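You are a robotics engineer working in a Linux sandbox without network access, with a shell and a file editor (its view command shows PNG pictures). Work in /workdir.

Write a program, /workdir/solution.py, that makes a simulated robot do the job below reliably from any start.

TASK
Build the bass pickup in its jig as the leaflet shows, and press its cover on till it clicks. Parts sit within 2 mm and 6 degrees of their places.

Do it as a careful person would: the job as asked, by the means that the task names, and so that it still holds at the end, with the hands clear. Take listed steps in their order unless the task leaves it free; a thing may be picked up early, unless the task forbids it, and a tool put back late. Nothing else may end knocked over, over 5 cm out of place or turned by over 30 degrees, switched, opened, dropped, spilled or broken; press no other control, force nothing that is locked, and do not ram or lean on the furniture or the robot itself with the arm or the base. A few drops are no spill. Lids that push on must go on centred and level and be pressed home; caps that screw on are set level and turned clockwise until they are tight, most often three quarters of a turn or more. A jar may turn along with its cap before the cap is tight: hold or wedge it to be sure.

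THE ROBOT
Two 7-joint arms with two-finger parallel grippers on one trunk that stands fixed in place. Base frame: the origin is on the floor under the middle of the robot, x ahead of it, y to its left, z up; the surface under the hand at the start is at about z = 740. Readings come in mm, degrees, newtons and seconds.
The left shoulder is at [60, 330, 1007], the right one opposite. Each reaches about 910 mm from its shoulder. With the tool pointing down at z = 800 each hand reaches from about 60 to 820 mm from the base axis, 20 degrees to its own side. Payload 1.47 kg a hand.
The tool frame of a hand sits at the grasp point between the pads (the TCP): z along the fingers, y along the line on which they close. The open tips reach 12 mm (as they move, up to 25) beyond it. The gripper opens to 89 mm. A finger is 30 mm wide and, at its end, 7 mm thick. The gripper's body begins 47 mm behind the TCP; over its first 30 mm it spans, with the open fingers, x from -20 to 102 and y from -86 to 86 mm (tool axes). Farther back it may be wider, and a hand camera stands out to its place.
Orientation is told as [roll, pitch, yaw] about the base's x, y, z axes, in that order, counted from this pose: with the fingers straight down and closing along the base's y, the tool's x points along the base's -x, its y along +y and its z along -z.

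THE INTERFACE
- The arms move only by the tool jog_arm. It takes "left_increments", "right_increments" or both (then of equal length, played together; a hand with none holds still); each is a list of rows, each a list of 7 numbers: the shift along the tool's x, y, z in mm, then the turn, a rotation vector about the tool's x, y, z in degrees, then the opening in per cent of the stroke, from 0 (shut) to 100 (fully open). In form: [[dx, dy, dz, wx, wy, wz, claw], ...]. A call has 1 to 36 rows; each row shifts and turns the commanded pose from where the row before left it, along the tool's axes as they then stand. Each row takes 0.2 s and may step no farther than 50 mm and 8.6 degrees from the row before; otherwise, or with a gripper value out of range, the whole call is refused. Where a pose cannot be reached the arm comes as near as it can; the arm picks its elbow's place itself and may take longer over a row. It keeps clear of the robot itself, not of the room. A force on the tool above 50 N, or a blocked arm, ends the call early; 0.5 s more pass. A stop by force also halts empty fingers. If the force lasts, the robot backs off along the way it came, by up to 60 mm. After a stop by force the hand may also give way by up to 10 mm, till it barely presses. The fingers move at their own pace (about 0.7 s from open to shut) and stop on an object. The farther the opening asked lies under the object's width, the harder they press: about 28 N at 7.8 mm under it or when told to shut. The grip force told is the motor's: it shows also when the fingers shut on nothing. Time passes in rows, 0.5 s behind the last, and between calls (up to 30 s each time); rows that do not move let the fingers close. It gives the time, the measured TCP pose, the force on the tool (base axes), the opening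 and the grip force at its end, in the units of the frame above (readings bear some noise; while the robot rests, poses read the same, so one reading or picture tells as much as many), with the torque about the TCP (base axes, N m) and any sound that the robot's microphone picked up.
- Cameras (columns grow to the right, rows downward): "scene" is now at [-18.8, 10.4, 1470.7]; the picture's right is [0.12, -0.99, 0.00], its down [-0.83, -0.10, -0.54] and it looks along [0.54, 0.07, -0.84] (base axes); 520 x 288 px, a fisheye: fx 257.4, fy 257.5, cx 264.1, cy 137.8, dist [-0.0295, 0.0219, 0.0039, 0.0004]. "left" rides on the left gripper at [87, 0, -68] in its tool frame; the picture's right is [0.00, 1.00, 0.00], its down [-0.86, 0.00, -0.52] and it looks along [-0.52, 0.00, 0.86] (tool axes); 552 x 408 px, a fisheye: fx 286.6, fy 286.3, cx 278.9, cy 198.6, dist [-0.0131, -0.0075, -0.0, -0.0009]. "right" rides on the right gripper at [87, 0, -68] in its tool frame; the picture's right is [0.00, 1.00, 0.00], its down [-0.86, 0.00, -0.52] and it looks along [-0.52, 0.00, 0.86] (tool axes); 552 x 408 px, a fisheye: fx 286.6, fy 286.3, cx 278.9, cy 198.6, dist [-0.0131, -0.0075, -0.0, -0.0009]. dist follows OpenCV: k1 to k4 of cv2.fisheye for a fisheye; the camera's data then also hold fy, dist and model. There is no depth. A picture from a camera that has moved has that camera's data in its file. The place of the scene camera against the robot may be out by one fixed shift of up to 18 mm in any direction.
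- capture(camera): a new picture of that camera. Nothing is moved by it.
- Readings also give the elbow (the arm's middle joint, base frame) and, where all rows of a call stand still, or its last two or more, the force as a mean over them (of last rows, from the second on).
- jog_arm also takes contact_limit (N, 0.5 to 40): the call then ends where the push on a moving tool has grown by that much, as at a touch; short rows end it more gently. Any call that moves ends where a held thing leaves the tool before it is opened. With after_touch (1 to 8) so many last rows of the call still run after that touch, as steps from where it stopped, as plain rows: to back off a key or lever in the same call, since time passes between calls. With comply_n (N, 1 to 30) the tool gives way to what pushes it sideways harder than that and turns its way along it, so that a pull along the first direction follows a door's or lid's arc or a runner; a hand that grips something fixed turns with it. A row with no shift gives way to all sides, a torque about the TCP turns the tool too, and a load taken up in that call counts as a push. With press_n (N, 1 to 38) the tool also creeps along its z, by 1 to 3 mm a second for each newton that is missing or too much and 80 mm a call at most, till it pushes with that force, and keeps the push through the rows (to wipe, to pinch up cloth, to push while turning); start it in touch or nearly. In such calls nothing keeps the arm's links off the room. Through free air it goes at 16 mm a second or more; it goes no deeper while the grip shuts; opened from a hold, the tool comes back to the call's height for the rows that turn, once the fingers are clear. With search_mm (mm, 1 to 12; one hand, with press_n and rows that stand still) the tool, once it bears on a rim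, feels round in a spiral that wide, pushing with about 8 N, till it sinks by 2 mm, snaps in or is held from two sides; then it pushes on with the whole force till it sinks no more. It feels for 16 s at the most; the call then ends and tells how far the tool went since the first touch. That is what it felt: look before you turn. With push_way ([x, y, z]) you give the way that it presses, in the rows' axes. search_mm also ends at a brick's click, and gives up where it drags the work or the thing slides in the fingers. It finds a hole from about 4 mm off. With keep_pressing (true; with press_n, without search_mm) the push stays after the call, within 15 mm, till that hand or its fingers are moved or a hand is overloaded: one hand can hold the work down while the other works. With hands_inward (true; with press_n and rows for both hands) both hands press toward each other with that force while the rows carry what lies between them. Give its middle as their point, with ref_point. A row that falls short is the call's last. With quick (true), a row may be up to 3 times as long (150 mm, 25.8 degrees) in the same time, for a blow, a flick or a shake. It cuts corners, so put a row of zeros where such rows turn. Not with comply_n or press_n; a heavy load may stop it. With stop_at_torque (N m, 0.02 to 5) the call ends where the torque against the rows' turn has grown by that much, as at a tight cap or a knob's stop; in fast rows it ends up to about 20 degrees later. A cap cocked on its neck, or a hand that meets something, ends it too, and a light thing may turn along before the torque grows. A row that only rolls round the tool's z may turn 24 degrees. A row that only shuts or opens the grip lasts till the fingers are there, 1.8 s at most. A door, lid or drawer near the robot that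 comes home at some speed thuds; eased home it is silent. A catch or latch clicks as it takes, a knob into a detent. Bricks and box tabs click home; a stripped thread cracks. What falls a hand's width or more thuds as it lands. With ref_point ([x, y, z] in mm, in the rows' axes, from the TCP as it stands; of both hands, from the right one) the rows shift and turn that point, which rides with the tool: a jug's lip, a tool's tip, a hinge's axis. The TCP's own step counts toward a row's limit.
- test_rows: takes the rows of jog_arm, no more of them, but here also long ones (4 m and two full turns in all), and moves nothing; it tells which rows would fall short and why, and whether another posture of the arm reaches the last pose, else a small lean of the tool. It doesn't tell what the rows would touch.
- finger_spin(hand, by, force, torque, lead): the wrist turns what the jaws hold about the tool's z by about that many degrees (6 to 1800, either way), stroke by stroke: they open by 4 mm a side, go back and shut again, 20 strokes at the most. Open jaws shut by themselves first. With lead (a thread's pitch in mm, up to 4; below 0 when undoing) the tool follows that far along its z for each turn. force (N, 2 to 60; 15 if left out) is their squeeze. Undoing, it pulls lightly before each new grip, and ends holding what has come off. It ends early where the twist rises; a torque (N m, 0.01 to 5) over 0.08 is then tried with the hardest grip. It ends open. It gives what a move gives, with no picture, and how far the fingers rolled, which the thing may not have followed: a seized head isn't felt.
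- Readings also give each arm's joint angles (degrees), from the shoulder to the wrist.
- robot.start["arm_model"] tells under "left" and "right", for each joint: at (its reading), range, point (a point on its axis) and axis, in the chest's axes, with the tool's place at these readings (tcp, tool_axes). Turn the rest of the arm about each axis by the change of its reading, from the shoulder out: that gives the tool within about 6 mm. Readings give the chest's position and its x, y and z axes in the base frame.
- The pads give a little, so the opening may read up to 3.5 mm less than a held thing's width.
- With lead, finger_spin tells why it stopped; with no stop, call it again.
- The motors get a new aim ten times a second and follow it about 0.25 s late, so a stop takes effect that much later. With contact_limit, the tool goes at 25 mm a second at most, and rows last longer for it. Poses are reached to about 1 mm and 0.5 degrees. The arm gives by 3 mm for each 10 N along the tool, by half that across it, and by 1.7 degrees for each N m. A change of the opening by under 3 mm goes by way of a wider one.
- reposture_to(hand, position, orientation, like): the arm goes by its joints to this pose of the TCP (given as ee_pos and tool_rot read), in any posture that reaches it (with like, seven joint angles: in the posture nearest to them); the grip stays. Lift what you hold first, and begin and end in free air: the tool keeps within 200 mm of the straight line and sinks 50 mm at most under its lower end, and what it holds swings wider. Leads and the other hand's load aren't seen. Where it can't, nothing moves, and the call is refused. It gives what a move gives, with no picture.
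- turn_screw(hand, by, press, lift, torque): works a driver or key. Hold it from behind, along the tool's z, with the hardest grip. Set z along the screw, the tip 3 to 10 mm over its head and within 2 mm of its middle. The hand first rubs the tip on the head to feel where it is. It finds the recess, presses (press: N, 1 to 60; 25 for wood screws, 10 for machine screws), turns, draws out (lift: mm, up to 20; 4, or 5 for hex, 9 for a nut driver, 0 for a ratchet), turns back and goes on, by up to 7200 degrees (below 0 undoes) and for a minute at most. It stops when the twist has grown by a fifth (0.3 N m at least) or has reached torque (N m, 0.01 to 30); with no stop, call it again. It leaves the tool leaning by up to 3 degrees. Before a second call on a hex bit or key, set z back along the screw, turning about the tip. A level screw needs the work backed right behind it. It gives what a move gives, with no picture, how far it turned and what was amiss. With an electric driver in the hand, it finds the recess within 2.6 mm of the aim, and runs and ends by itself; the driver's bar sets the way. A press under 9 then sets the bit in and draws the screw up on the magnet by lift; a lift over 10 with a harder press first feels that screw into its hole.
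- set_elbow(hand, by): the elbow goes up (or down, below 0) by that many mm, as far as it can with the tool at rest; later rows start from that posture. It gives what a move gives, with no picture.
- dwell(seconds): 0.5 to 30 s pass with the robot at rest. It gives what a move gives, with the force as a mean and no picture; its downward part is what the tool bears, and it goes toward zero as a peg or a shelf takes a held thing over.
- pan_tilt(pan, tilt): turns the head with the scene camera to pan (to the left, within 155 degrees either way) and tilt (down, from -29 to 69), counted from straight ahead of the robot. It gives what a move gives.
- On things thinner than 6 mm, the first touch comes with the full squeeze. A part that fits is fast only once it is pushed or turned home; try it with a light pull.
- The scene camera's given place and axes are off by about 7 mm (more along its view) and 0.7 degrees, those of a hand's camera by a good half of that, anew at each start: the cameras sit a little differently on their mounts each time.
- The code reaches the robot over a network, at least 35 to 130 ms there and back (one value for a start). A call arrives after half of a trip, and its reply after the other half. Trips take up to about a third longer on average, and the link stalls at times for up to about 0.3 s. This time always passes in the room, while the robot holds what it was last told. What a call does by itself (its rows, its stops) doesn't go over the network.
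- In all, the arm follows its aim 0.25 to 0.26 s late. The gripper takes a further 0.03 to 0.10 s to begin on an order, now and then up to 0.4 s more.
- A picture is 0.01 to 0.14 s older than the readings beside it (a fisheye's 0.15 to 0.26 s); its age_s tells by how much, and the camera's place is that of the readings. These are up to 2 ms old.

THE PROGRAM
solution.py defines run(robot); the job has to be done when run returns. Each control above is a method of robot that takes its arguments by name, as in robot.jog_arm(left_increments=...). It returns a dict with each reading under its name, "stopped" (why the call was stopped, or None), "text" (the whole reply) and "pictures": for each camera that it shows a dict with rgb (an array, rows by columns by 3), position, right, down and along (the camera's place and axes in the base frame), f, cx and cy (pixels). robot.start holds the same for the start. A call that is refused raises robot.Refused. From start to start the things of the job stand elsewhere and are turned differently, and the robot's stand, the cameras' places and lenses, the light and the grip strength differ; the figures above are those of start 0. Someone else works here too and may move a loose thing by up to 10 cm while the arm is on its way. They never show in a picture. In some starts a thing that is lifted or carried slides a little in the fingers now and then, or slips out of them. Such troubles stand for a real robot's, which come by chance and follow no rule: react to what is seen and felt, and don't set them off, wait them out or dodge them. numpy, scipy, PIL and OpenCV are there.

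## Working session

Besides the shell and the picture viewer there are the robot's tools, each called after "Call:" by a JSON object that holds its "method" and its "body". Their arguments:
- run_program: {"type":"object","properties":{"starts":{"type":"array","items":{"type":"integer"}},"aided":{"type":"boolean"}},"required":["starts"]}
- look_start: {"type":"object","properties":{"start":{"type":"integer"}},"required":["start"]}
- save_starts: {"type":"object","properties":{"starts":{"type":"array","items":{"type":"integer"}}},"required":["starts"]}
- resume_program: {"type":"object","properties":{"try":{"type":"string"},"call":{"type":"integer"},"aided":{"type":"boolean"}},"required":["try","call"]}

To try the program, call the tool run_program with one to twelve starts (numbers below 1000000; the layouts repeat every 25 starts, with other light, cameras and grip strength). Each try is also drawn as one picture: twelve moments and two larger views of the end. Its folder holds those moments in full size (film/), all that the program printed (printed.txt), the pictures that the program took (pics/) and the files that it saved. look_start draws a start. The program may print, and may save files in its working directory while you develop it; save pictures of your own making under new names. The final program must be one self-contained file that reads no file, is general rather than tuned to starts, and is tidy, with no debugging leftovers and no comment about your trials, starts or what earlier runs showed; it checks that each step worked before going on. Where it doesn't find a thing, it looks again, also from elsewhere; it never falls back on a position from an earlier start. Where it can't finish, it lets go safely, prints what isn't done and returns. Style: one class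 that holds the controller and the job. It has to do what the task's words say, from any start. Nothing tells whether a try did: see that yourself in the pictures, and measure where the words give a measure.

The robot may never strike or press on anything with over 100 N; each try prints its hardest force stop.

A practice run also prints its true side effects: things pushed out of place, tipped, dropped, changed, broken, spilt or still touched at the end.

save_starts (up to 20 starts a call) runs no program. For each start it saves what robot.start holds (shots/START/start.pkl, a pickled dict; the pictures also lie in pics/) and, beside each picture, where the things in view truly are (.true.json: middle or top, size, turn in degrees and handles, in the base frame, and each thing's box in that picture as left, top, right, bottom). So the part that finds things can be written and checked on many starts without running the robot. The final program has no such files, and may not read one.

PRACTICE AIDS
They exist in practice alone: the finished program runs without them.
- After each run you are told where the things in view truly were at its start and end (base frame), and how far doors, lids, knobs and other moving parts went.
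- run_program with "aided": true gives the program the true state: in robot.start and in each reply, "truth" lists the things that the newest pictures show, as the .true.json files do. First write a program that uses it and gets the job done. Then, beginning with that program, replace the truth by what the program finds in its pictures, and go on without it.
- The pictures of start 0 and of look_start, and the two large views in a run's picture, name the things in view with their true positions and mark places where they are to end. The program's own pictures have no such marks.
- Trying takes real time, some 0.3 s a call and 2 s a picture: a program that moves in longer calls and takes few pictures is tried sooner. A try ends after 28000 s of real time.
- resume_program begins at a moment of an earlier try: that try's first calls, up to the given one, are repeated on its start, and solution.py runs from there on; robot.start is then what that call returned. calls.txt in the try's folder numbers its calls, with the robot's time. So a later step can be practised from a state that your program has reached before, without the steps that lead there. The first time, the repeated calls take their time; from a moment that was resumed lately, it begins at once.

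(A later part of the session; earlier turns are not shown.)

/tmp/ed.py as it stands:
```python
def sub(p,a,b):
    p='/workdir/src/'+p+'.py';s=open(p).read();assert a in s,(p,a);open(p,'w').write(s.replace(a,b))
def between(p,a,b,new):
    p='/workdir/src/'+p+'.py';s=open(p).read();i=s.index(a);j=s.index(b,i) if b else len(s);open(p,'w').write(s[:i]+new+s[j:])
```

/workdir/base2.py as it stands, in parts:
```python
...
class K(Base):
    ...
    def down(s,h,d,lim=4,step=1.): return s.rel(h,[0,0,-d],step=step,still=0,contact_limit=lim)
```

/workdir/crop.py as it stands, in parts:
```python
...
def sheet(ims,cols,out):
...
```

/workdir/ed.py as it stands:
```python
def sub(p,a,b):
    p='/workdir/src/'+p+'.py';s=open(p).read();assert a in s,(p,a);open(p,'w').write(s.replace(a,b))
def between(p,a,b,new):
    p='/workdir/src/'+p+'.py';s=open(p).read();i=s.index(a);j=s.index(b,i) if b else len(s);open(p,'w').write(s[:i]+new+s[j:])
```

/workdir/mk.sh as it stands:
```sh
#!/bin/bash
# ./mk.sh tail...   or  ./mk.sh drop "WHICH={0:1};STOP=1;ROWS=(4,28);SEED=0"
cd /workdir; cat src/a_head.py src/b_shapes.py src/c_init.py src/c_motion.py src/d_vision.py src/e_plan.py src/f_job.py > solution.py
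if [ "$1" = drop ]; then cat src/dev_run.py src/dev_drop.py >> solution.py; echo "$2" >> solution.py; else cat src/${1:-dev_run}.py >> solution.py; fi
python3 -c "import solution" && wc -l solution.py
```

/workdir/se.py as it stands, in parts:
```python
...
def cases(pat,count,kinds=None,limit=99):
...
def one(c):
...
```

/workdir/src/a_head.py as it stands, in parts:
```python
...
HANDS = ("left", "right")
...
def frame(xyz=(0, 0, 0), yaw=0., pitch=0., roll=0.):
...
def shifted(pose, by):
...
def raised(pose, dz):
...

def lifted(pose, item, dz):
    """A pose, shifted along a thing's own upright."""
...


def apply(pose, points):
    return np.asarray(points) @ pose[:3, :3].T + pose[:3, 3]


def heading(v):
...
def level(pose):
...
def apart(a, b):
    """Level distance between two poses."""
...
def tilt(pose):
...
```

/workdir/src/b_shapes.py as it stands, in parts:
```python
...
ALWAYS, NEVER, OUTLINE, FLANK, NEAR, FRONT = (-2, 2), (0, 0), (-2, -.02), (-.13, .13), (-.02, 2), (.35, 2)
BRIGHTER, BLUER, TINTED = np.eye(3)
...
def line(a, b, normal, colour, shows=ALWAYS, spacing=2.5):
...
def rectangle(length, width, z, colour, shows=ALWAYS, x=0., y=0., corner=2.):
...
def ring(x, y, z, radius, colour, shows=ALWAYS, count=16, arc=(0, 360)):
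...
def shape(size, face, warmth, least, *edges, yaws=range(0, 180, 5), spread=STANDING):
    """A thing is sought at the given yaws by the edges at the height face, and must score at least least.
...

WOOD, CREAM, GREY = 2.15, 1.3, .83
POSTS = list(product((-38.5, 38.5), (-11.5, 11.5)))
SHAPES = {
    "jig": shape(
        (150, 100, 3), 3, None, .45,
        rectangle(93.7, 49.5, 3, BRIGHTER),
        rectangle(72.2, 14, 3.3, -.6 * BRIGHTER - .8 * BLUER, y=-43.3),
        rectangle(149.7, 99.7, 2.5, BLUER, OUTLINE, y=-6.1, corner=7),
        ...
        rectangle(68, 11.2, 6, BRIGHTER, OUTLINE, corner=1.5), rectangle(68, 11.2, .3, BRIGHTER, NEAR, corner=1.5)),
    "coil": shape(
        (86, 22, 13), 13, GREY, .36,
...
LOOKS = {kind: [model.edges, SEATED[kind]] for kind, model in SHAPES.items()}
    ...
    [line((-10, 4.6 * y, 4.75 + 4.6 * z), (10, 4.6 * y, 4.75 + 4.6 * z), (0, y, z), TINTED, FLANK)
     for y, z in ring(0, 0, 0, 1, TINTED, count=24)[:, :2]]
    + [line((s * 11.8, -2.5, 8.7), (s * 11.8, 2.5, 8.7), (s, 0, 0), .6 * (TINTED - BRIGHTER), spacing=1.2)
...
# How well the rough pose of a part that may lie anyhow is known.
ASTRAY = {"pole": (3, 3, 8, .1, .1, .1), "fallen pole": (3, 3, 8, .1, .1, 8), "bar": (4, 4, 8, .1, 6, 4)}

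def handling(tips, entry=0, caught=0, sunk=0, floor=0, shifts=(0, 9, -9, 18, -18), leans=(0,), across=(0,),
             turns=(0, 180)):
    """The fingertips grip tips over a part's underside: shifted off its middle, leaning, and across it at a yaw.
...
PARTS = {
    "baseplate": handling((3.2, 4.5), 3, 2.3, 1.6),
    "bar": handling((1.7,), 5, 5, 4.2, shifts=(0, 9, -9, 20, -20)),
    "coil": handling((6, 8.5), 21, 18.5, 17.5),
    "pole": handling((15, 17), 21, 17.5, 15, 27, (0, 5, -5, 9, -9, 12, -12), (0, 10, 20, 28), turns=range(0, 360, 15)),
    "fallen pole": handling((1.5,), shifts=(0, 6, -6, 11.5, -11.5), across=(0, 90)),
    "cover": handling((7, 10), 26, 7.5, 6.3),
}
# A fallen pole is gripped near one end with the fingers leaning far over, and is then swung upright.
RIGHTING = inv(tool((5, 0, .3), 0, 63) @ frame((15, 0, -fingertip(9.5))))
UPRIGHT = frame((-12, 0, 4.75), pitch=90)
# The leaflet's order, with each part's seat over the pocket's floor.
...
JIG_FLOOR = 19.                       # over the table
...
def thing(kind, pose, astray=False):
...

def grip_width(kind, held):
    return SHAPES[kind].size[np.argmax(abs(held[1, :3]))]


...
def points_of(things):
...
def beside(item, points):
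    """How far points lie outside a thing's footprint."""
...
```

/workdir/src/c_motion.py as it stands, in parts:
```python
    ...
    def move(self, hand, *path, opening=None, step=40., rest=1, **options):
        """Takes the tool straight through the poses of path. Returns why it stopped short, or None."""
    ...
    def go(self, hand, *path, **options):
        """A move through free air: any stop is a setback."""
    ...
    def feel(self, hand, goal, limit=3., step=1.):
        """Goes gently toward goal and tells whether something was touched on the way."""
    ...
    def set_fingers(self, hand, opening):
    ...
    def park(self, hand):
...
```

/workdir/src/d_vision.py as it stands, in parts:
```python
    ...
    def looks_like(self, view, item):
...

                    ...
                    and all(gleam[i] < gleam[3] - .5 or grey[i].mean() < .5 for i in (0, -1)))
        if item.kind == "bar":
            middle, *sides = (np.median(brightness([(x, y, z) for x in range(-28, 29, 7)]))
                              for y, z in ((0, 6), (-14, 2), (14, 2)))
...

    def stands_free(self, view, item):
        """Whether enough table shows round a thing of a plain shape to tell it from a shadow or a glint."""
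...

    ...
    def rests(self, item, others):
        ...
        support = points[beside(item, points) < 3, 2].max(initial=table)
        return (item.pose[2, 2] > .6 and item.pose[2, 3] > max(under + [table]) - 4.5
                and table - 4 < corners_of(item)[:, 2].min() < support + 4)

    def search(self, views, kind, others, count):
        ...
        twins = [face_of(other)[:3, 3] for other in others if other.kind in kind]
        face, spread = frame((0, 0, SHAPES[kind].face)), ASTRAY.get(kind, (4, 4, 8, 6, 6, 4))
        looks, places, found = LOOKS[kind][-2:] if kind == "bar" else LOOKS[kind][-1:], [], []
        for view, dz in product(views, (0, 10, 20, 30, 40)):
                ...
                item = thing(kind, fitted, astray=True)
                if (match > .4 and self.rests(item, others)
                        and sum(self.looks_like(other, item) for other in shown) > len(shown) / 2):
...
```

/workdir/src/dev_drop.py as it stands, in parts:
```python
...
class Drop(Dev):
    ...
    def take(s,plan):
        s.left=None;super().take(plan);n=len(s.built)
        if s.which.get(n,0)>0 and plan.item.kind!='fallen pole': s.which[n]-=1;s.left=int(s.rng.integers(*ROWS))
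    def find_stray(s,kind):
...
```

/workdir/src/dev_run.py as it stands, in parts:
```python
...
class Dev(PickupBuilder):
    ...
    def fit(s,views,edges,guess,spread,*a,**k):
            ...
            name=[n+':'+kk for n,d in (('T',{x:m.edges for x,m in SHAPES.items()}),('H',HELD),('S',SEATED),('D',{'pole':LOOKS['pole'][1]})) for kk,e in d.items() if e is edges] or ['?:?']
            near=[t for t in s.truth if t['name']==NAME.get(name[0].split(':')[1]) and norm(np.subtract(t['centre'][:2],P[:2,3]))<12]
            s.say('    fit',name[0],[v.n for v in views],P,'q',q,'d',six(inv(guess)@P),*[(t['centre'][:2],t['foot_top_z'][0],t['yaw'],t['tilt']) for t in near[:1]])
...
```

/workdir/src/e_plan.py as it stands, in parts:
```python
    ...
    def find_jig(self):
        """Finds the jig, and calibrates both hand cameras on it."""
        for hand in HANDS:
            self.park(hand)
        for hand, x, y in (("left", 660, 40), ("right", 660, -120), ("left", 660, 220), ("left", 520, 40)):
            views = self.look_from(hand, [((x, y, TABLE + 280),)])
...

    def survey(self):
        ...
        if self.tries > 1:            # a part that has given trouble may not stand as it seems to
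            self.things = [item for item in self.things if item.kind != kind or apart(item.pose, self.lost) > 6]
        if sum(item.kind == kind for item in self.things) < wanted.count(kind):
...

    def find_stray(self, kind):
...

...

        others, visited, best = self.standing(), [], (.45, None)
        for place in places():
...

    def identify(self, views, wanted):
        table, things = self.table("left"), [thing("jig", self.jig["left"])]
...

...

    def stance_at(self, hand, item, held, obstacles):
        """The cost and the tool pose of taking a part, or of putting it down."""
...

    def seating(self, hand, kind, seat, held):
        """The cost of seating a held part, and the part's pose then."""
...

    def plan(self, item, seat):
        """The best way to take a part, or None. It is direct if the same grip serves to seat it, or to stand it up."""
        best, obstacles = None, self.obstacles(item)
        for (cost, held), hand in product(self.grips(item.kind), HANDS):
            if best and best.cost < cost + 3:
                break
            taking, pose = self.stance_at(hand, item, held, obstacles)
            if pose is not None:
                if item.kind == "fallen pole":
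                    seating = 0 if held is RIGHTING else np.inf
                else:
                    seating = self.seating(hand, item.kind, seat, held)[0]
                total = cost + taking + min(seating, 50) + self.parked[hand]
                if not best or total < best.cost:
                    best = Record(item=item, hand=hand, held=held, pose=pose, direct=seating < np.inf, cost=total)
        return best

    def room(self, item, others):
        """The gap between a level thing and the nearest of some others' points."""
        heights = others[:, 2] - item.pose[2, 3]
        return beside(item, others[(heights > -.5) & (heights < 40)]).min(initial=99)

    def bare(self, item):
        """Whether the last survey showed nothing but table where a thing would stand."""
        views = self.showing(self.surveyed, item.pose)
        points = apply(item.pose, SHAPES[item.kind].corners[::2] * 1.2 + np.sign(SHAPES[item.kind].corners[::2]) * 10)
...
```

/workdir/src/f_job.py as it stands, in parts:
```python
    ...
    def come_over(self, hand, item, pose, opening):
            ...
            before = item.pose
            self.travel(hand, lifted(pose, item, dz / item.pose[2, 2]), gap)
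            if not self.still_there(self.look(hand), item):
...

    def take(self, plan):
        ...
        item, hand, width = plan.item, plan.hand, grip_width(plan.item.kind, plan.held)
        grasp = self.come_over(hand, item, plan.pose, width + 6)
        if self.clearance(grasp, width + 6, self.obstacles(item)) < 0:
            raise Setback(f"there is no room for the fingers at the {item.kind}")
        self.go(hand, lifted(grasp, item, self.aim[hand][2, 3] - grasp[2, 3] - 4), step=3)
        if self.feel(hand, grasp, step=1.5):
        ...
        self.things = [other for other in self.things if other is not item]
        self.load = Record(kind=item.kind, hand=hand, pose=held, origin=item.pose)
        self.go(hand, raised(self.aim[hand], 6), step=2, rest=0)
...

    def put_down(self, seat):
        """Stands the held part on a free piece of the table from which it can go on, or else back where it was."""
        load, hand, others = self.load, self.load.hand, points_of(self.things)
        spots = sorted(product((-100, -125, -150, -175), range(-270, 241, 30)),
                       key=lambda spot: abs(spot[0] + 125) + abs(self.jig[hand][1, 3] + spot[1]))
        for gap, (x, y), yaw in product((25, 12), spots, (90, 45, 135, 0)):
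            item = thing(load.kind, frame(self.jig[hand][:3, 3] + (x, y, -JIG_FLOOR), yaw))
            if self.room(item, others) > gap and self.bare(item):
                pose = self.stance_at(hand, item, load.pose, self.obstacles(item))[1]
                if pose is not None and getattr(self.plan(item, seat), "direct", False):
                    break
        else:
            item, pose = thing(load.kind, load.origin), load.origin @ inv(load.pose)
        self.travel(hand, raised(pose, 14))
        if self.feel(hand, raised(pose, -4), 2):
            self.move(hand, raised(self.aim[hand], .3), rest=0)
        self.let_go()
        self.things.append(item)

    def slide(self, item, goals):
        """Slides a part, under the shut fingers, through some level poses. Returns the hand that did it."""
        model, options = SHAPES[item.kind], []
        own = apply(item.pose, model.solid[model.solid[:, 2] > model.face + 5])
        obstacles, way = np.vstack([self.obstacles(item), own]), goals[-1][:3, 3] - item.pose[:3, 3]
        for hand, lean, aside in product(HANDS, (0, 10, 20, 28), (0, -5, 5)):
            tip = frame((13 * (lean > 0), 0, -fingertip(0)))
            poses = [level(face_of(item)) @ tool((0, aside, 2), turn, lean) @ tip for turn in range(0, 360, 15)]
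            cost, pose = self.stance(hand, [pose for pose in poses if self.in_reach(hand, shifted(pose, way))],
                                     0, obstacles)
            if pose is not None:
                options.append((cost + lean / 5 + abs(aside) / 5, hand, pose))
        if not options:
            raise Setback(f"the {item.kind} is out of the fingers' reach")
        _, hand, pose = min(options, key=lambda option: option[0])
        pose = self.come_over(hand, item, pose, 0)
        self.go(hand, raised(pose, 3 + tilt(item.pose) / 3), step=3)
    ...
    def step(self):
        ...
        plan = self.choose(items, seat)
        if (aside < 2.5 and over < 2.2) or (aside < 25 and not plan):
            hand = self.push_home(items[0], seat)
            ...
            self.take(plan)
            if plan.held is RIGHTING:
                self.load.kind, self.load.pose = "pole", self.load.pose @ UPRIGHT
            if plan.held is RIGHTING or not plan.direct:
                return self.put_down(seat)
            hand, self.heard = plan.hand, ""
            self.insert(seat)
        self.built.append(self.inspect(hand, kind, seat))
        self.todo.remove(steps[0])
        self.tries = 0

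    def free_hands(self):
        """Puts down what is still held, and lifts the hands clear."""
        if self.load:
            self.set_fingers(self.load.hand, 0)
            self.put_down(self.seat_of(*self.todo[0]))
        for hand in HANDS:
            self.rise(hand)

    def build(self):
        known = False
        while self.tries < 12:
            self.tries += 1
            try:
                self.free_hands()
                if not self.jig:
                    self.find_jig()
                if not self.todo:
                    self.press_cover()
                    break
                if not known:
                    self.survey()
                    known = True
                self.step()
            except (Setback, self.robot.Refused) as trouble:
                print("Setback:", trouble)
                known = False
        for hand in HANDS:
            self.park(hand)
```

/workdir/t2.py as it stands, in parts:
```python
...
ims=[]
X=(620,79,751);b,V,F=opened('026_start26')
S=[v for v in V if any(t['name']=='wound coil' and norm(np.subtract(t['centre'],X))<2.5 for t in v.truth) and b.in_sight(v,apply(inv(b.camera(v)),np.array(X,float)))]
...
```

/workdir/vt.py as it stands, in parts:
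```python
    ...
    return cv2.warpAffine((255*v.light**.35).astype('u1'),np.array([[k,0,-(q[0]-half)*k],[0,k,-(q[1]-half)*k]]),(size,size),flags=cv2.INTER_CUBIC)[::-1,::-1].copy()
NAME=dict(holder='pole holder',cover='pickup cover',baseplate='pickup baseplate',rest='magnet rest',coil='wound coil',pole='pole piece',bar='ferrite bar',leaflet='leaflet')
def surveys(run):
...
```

View /workdir/v/a.png

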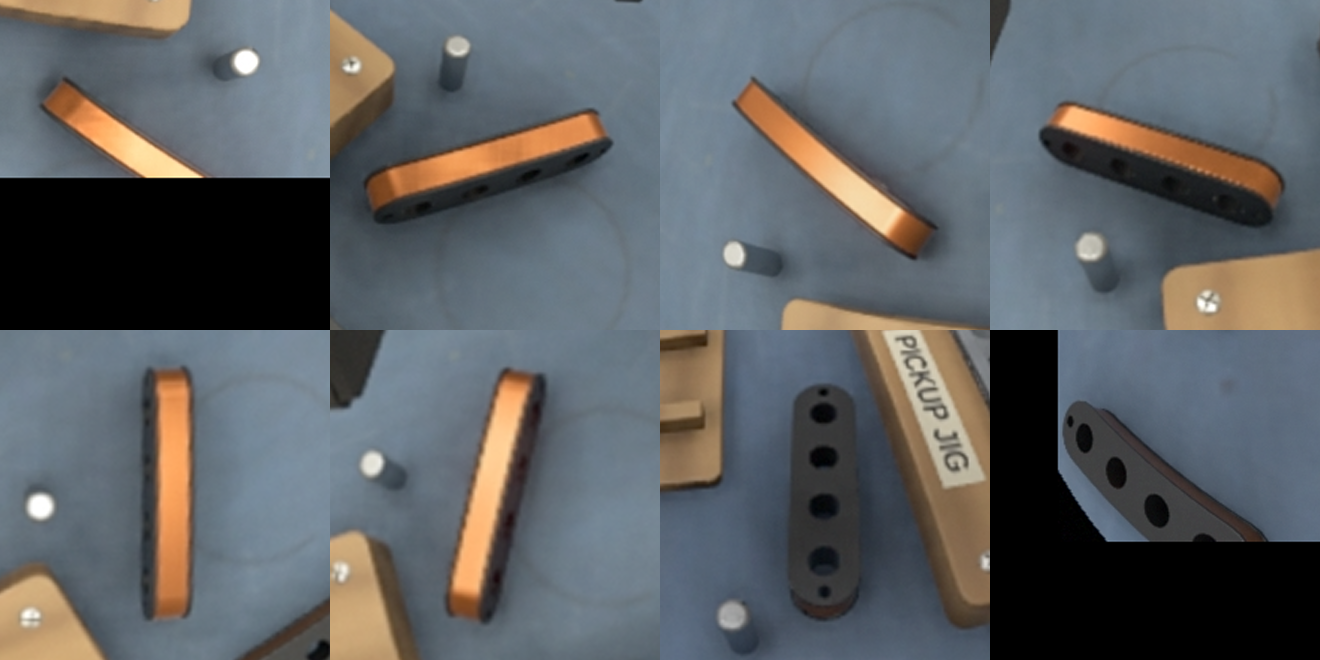

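```bash
cd /workdir; cat > t.py <<'EOF'
from ed import *
between('a_head','def lifted(','def apply','''def lifted(pose, dz):
    """A tool pose, raised by dz along the planes of its pads."""
    up = np.cross(np.cross(pose[:3, 1], (0, 0, 1)), pose[:3, 1])
    return shifted(pose, up * dz / up[2])


''')
sub('b_shapes','''    "coil": shape(''','''    "fallen bar": shape(
        (68, 6, 11), 11, GREY, .45,
        rectangle(68, 6.2, 11, BRIGHTER, OUTLINE, corner=1), rectangle(68, 6.2, .3, BRIGHTER, NEAR, corner=1)),
    "fallen coil": shape(
        (86, 13, 22), 22, COPPER, .45,
        *[line((-31, s * 5.2, 21.5), (31, s * 5.2, 21.5), (0, s, 0), -BRIGHTER) for s in (-1, 1)],
        *[line((s * 41, -3.5, 15), (s * 41, 3.5, 15), (s, 0, 0), BLUER, spacing=1) for s in (-1, 1)],
        rectangle(86, 13, 20, BLUER, NEVER)),
    "coil": shape(''')
sub('b_shapes',"WOOD, CREAM, GREY = 2.15, 1.3, .83","COPPER, WOOD, CREAM, GREY = 2.4, 2.15, 1.3, .83")
sub('b_shapes','''ASTRAY = {"pole": (3, 3, 8, .1, .1, .1), "fallen pole": (3, 3, 8, .1, .1, 8), "bar": (4, 4, 8, .1, 6, 4)}''',
'''ASTRAY = {kind: (4, 4, 8, .1, .1, 6) if "fallen" in kind else (4, 4, 8, 6, 6, 4) for kind in SHAPES}
ASTRAY.update(pole=(3, 3, 8, .1, .1, .1), bar=(4, 4, 8, .1, 6, 4))''')
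sub('b_shapes','''    "fallen pole": handling((1.5,), shifts=(0, 6, -6, 11.5, -11.5), across=(0, 90)),
    "cover": handling((7, 10), 26, 7.5, 6.3),
''','''    "cover": handling((7, 10), 26, 7.5, 6.3),
    "fallen bar": handling((4, 6)),
    "fallen coil": handling((10, 15)),
    "fallen pole": handling((1.5, 2.8), shifts=(0, 6, -6, 11.5, -11.5), across=(0, 90)),
''')
sub('b_shapes','''def grip_width(''','''def unrolled(item):
    """A part's pose once it is turned about its length till it is level across."""
    middle = frame((0, 0, SHAPES[item.kind].face / 2))
    pose = item.pose @ middle
    return frame(pose[:3, 3], heading(pose[:3, 0]), -np.degrees(np.arcsin(pose[2, 0]))) @ inv(middle)


def grip_width(''')
between('d_vision','        if item.kind == "bar":\n            middle','    def stands_free','''        top = [(x, 0, SHAPES[item.kind].face) for x in range(-28, 29, 7)]
        if item.kind == "fallen coil":
            return np.median(self.warmth(view, apply(item.pose, top))) > COPPER
        if "bar" in item.kind:
            around = rectangle(80, 37, 3, BRIGHTER)[:, :3]
            return self.has_colour(view, item) and np.median(brightness(top)) < np.median(brightness(around)) - .45
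        return self.has_colour(view, item)

''')
sub('d_vision','max(under + [table]) - 4.5','max(under + [table]) - 5.5')
sub('d_vision','''        face, spread = frame((0, 0, SHAPES[kind].face)), ASTRAY.get(kind, (4, 4, 8, 6, 6, 4))
        looks, places, found = LOOKS[kind][-2:] if kind == "bar" else LOOKS[kind][-1:], [], []''','''        face, spread, places, found = frame((0, 0, SHAPES[kind].face)), ASTRAY[kind], [], []
        looks = LOOKS[kind] if kind == "bar" else LOOKS[kind][-1:]''')
between('e_plan','        others, visited, best =','    def identify','''        others, visited, best = self.standing(), [], (.62 if kind == "pole" else .52, None)
        for place in places():
            if len(visited) < 5 and all(apart(place, other) > 30 for other in visited):
                visited.append(place)
                best = max([best] + matches(self.look_round(place), 3), key=lambda entry: entry[0])
                if best[0] > .72:
                    break
        item, support = best[1], self.table("left")
        if not item:
            return []
        if item.kind == "fallen pole":
            points = points_of(others)
            support = points[(beside(item, points) < 0) & (points[:, 2] < item.pose[2, 3] + 3), 2].max(initial=support)
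        if abs(item.pose[2, 3] - support) < 3 and tilt(item.pose) < 4:
            item.pose = raised(level(item.pose), support - item.pose[2, 3])
        return [item]

''')
sub('e_plan','''        others, visited, best = self.standing(), [], (.62 if kind == "pole" else .52, None)''','''        others, visited, best = self.standing(), [], (.55, None)''')
sub('d_vision','if (match > .4 and self.rests','if (match > (.62 if kind == "pole" else .45) and self.rests')
sub('e_plan','''item.kind != kind or apart(item.pose, self.lost) > 6]''','''item.kind != kind or apart(item.pose, self.lost) > 6]''')
between('e_plan','    def stance_at(','    def seating','''    def stance_at(self, hand, item, held, obstacles, margin=6.):
        """The cost and the tool pose of taking a part, or of putting it down."""
        poses = [item.pose @ frame(yaw=turn) @ inv(held) for turn in PARTS[item.kind].turns]
        return self.stance(hand, poses, grip_width(item.kind, held) + margin, obstacles)

''')
between('e_plan','    def plan(','    def room','''    def plan(self, item, seat):
        """The best way to take a part, or None. It is direct if the same grip serves to seat it, or to stand it up.

        A tilted part is met squarely, or else with upright fingers that level it as they shut.
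        """
        best, obstacles, slope = None, self.obstacles(item), np.radians(tilt(item.pose))
        for (cost, held), hand, upright in product(self.grips(item.kind), HANDS, (False, True)[:1 + (slope > .1)]):
            if best and best.cost < cost + 3:
                break
            target = thing(item.kind, level(unrolled(item))) if upright else item
            margin = 6 + upright * SHAPES[item.kind].face * slope
            taking, pose = self.stance_at(hand, target, held, obstacles, margin)
            if pose is not None:
                held = inv(pose) @ unrolled(item) if upright else held
                if "fallen" in item.kind:
                    seating = 0 if held is RIGHTING else np.inf
                else:
                    seating = self.seating(hand, item.kind, seat, held)[0]
                total = cost + taking + min(seating, 50) + self.parked[hand] + 6 * upright
                if not best or total < best.cost:
                    best = Record(item=item, hand=hand, held=held, pose=pose, margin=margin, cost=total,
                                  direct=seating < np.inf)
        return best

''')
sub('f_job','lifted(pose, item, dz / item.pose[2, 2])','lifted(pose, dz)')
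sub('f_job','''        grasp = self.come_over(hand, item, plan.pose, width + 6)
        if self.clearance(grasp, width + 6, self.obstacles(item)) < 0:''','''        grasp = self.come_over(hand, item, plan.pose, width + plan.margin)
        if self.clearance(grasp, width + plan.margin, self.obstacles(item)) < 0:''')
sub('f_job','lifted(grasp, item, self.aim','lifted(grasp, self.aim')
between('f_job','    def put_down(','    def slide','''    def put_down(self, seat):
        """Stands the held part on a free piece of the table from which it can go on, or else back where it was."""
        load, hand, others = self.load, self.load.hand, points_of(self.things)
        on_edge = load.kind in ("fallen bar", "fallen coil")
        spots = sorted(product((-100, -125, -150, -175), range(-270, 241, 30)),
                       key=lambda spot: abs(spot[0] + 125) + abs(self.jig[hand][1, 3] + spot[1]))
        for gap, (x, y), yaw in product((35, 25, 12)[not on_edge:], spots, (90, 45, 135, 0)):
            item = thing(load.kind, frame(self.jig[hand][:3, 3] + (x, y, -JIG_FLOOR), yaw), "fallen" in load.kind)
            if self.room(item, others) > gap and self.bare(item):
                pose = self.stance_at(hand, item, load.pose, self.obstacles(item))[1]
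                if pose is not None and (on_edge or getattr(self.plan(item, seat), "direct", False)):
                    break
        else:
            item, pose = thing(load.kind, load.origin, True), load.origin @ inv(load.pose)
        self.travel(hand, raised(pose, 14))
        if self.feel(hand, raised(pose, -4), 2):
            self.move(hand, raised(self.aim[hand], .3), rest=0)
        if on_edge:
            return self.topple()
        self.let_go()
        self.things.append(item)

    def topple(self):
        """Lets go of a part that stands on its edge, and tips it over with one finger."""
        load, hand = self.load, self.load.hand
        _, width, height = SHAPES[load.kind].size
        top = apply(self.aim[hand] @ load.pose, (0, 0, height))[2]
        self.set_fingers(hand, width + height + 4)
        self.load = None
        pose = raised(self.aim[hand], top - 3.5 - self.lowest(self.aim[hand], width + height + 4))
        self.go(hand, pose, pose @ frame((0, height + 5, 0)), step=2)
        self.rise(hand)
        self.survey()

''')
sub('f_job','''        if (aside < 2.5 and over < 2.2) or (aside < 25 and not plan):''','''        if (aside < 2.5 and over < 2.2) or (aside < 25 and not plan and kind in ("baseplate", "bar")):''')
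sub('f_job','''            if plan.held is RIGHTING:
                self.load.kind, self.load.pose = "pole", self.load.pose @ UPRIGHT
            if plan.held is RIGHTING or not plan.direct:
                return self.put_down(seat)
''','''            if plan.held is RIGHTING:
                self.load.kind, self.load.pose = "pole", self.load.pose @ UPRIGHT
                self.load.origin = frame(self.load.origin[:3, 3], heading(self.load.origin[:3, 0]))
                self.put_down(seat)
                return self.park(plan.hand)
            if not plan.direct:
                return self.put_down(seat)
''')
between('f_job','    def free_hands(',None,'''    def free_hands(self):
        """Puts down what is still held, and takes both arms aside."""
        if self.load:
            self.set_fingers(self.load.hand, 0)
            self.put_down(self.seat_of(*self.todo[0]))
        for hand in HANDS:
            self.park(hand)

    def build(self):
        known = False
        while self.tries < 12:
            self.tries += 1
            try:
                if not known:
                    self.free_hands()
                if not self.jig:
                    self.find_jig()
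                if not self.todo:
                    self.press_cover()
                    break
                if not known:
                    self.survey()
                    known = True
                self.step()
            except (Setback, self.robot.Refused) as trouble:
                print("Setback:", trouble)
                known = False
        for hand in HANDS:
            self.park(hand)
''')
sub('e_plan','''        for hand in HANDS:
            self.park(hand)
        for hand, x, y in''','''        for hand, x, y in''')
sub('f_job','''                self.load.origin = frame(self.load.origin[:3, 3], heading(self.load.origin[:3, 0]))
''','')
sub('f_job','pose=held, origin=item.pose)','pose=held, origin=self.pose(hand) @ held)')
sub('dev_run',"near=[t for t in s.truth if t['name']==NAME.get(name[0].split(':')[1])","near=[t for t in s.truth if t['name']==NAME.get(name[0].split(':')[1].split()[-1])")
sub('dev_drop',"plan.item.kind!='fallen pole'","'fallen' not in plan.item.kind")
EOF
python3 t.py; export OMP_NUM_THREADS=1 OPENBLAS_NUM_THREADS=1; timeout 560 python3 se.py 026 3 bar,coil 2 | sed 's/026_start//'
```

```text
25 bar v52 42s T[[674, 60, 764, -90, 0]] | OK1.0 0.90  | BAD 0.76 b[675, 65, 765, 0, 0, 90]
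25 coil v80 33s T[[687, 60, 773, 90, 0]] | OK1.0 0.94  | BAD 0.67 c[687, 41, 774, 1, 0, 90]
26 bar v62 38s T[[674, -40, 764, -89, 0]] | OK0.7 0.87  | BAD 0.79 b[675, -35, 764, 0, 0, 90]
26 coil v89 28s T[[620, 79, 751, -30, 90]] | BAD 0.46 f[621, 78, 755, 0, 0, 150]
26 coil v92 27s T[[620, 79, 751, -30, 90]] | OK3.0 0.46 f[621, 81, 749, 0, 0, 151]
27 bar v63 35s T[[576, 60, 764, -90, 0]] | OK0.7 0.89  | BAD 0.77 b[576, 55, 764, 0, 0, 90]
27 bar v88 35s T[[574, 60, 764, -90, 0]] | OK0.4 0.93  | BAD 0.80 b[574, 56, 764, 1, 0, 90]
29 bar v43 32s T[[517, -23, 757, -96, 0]] | OK0.5 0.92  | BAD 0.80 b[516, -28, 757, 0, 0, 84]
29 coil v69 25s T[[706, 6, 771, 90, 16]] | OK0.7 0.77  | BAD 0.55 c[706, 25, 771, 14, 0, 91]
29 coil v94 27s T[[704, 10, 772, 90, 19]] | OK0.2 0.81  | BAD 0.56 c[704, -9, 772, 16, 0, 90]
30 bar v63 34s T[[624, 60, 764, -90, 0]] | OK0.6 0.94  | BAD 0.81 b[625, 55, 764, 1, 0, 90]
30 coil v87 25s T[[636, 60, 773, -90, 0]] | OK1.1 0.95  | BAD 0.68 c[636, 41, 774, 1, 0, 90]
30 coil v122 27s T[[613, 60, 773, 90, 0]] | OK1.1 0.95  | BAD 0.69 c[613, 79, 774, 1, 0, 90]
31 bar v52 35s T[[625, 10, 764, -90, 0]] | OK0.6 0.91  | BAD 0.78 b[625, 6, 763, 0, -1, 89]
31 bar v77 34s T[[624, 9, 764, -90, 0]] | OK0.6 0.92  | BAD 0.80 b[624, 5, 764, 0, 0, 90]
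```

```bash
cd /workdir; cat > t2.py <<'EOF'
from vt import *
X=(620,79,751);b,V,F=opened('026_start26')
S=[v for v in V if any(t['name']=='wound coil' and norm(np.subtract(t['centre'],X))<2.5 for t in v.truth) and b.in_sight(v,apply(inv(b.camera(v)),np.array(X,float))) and norm(b.camera(v)[:3,3]-X)<230]
print([v.n for v in S]);P=frame((620,79,740),-30)
def model(yf,zf,yn,zn,xe=41,ze=15):
    return np.vstack([line((-31,s*y,z),(31,s*y,z),(0,s,0),c,sh) for s in (-1,1) for y,z,sh,c in ((yf,zf,OUTLINE,-BRIGHTER),(yn,zn,NEAR,-BRIGHTER))]+[line((s*xe,-3.5,ze),(s*xe,3.5,ze),(s,0,0),BLUER,spacing=1) for s in (-1,1)])
r=[]
for yf,zf,yn in product((4,4.5,5,5.5),(19,20,21,22),(4,4.5,5,5.5)):
    Q,m=b.fit(S[:9],model(yf,zf,yn,22),P,(2,2,.3,.1,.1,2));r.append((m,yf,zf,yn,show(Q)))
r.sort(key=lambda e:-e[0]);print(*r[:5],sep='\n')
E=model(*r[0][1:4],22);Q,m=b.fit(S[:9],E,P,(2,2,.3,.1,.1,2))
sheet([overlay(b,v,E,Q,(450,300)) for v in S[:6]],3,'v/a.png')
EOF
python3 t2.py
```

```text
[89, 90, 91, 93, 95, 96, 97, 98, 99, 100, 104, 122, 127, 145, 150, 168, 171, 173, 174, 194, 217]
(np.float64(0.6585760517799353), 4.5, 21, 5, array([620.78,  79.38, 740.92,  -0.01,   0.02, -29.66]))
(np.float64(0.6418152350081038), 4, 21, 5.5, array([620.24,  79.63, 741.6 ,  -0.  ,   0.06, -29.81]))
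(np.float64(0.6343042071197411), 4, 22, 5, array([620.73,  79.4 , 740.74,   0.  ,   0.01, -29.7 ]))
(np.float64(0.627831715210356), 4.5, 20, 5.5, array([620.27,  79.61, 741.71,  -0.  ,   0.06, -29.9 ]))
(np.float64(0.6187399030694669), 4.5, 22, 4.5, array([621.7 ,  78.83, 740.04,  -0.01,  -0.02, -29.55]))
```

View /workdir/v/a.png

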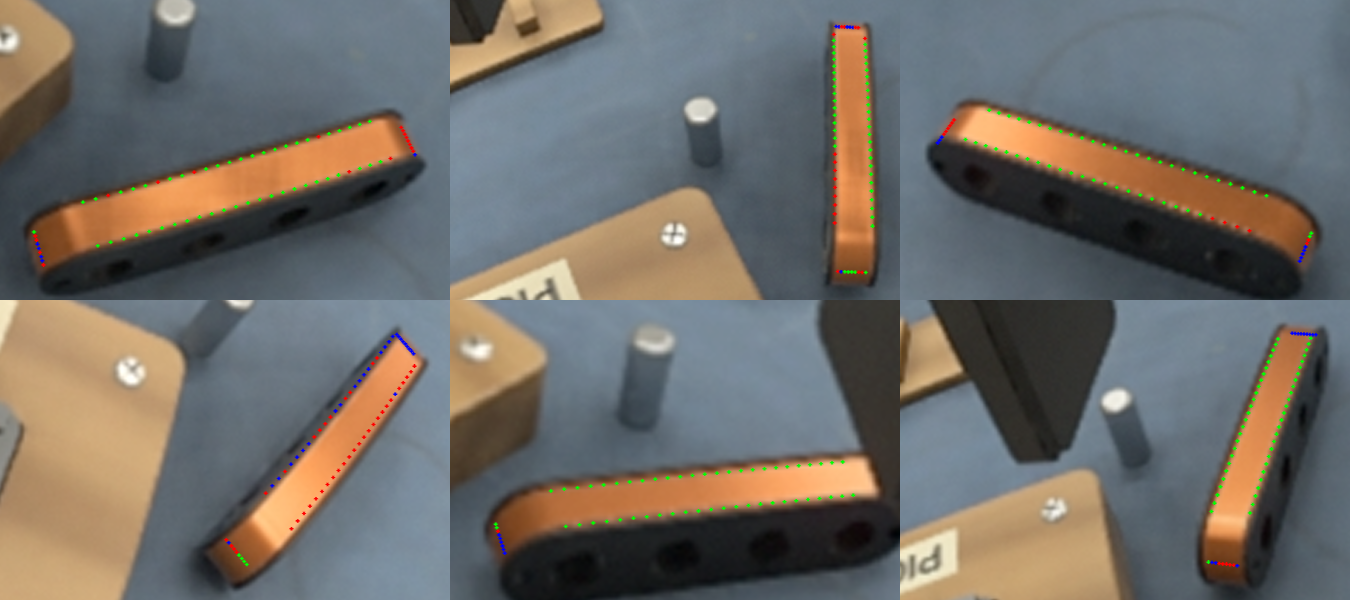

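```bash
cd /workdir; cat > t.py <<'EOF'
from ed import *
between('b_shapes','        *[line((-31, s * 5.2, 21.5)','        rectangle(86, 13, 20, BLUER, NEVER))','''        *[line((-31, s * 4.7, z), (31, s * 4.7, z), (0, s, 0), -BRIGHTER, shows)
          for s in (-1, 1) for z, shows in ((21, OUTLINE), (22, NEAR))],
        *[line((32 * np.sign(x) + 10 * x, -3, 11 + 10 * z), (32 * np.sign(x) + 10 * x, 3, 11 + 10 * z), (x, 0, z),
               .5 * BLUER, FLANK, 1.5) for x, z in CIRCLE],
''')
sub('b_shapes',"POSTS = list(","CIRCLE = ring(0, 0, 0, 1, BLUER, count=24)[:, :2]\nPOSTS = list(")
sub('b_shapes',"for y, z in ring(0, 0, 0, 1, TINTED, count=24)[:, :2]]","for y, z in CIRCLE]")
EOF
python3 t.py; cat > t2.py <<'EOF'
from se import *
for c in cases('026_start26',3,['coil'],4)+cases('026_start26',2,['coil'],2): print(one(c))
EOF
python3 t2.py
```

```text
026_start26 coil v89 27s T[[620, 79, 751, -30, 90]] | OK0.9 0.92  | BAD 0.63 f[639, 69, 751, 0, 0, 150]
026_start26 coil v92 27s T[[620, 79, 751, -30, 90]] | OK1.8 0.97 f[620, 81, 751, 0, 0, 150]
026_start26 coil v95 26s T[[620, 79, 751, -30, 90]] | OK0.9 0.75  | BAD 0.62 f[634, 72, 751, 0, 0, 151]
026_start26 coil v98 27s T[[620, 79, 751, -30, 90]] | OK0.6 0.81  | BAD 0.62 f[634, 71, 751, 0, 0, 151]
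026_start26 coil v73 51s T[[620, 79, 751, -30, 90]] | OK3.0 0.96 f[621, 79, 754, 0, 0, 150] | BAD 0.81 f[615, 83, 752, 0, 0, 150]
026_start26 coil v105 52s T[[620, 79, 751, -30, 90]] | OK0.8 0.92  | BAD 0.84 f[616, 82, 751, 0, 0, 150]
```

```bash
cd /workdir; cat > lg.py <<'EOF'
import sys,glob,re
def nums(s,n): return '('+','.join(str(round(float(x))) for x in re.findall(r'-?\d+\.?\d*',s)[:n])+')'
for d in sorted(glob.glob('/workdir/runs/%s*'%sys.argv[1])):
    out=[];last=None
    for l in open(d+'/log.txt'):
        t=l[:6].strip().split('.')[0];r=l[7:].strip()
        if 'INJECT' in r: out.append('\n  %s DROP %s'%(t,r.split()[2]))
        elif r.startswith('~~ NEW'):
            e='new %s%s'%(r.split()[3][:5],nums(r,5))
            if out and out[-1].startswith('new '+r.split()[3][:5]): out[-1]=e
            else: out.append(e)
        elif r.startswith('~~ GONE'): out.append('GONE '+r.split()[3]+nums(r,2))
        elif r.startswith('SETBACK'):
            e=' '.join(r.split()[3:])
            if (t,e)!=last and not('slipped' in e and any('DROP' in o for o in out[-3:])): out.append('%s !%s'%(t,e[:60]))
            last=(t,e)
        elif r.startswith('-> find_stray'): out.append('found '+(re.search(r'kind=(.*?) pose',r).group(1)+nums(r,6) if 'kind' in r else 'NOTHING'))
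        elif r.split()[:1] in (['drag'],['put_down'],['push_home'],['topple']): out.append(r.split()[0])
        elif r.startswith('-> inspect') and out and not out[-1].startswith('SEATED'): out.append('SEATED')
        elif r.startswith('!!') and 'left the tool' not in r and 'injected' not in r and not re.search('thud|snap|click|knock',r): out.append(t+' '+r[:110])
        elif 'Error' in l: out.append(l.strip()[:150])
    print('==',d.split('/')[-1],' '.join(out))
EOF
./mk.sh drop "WHICH={1:1,2:1,3:1,4:1,5:1,6:1};STOP=7;ROWS=(5,20);SEED=1"
```

```text
1383 solution.py
```

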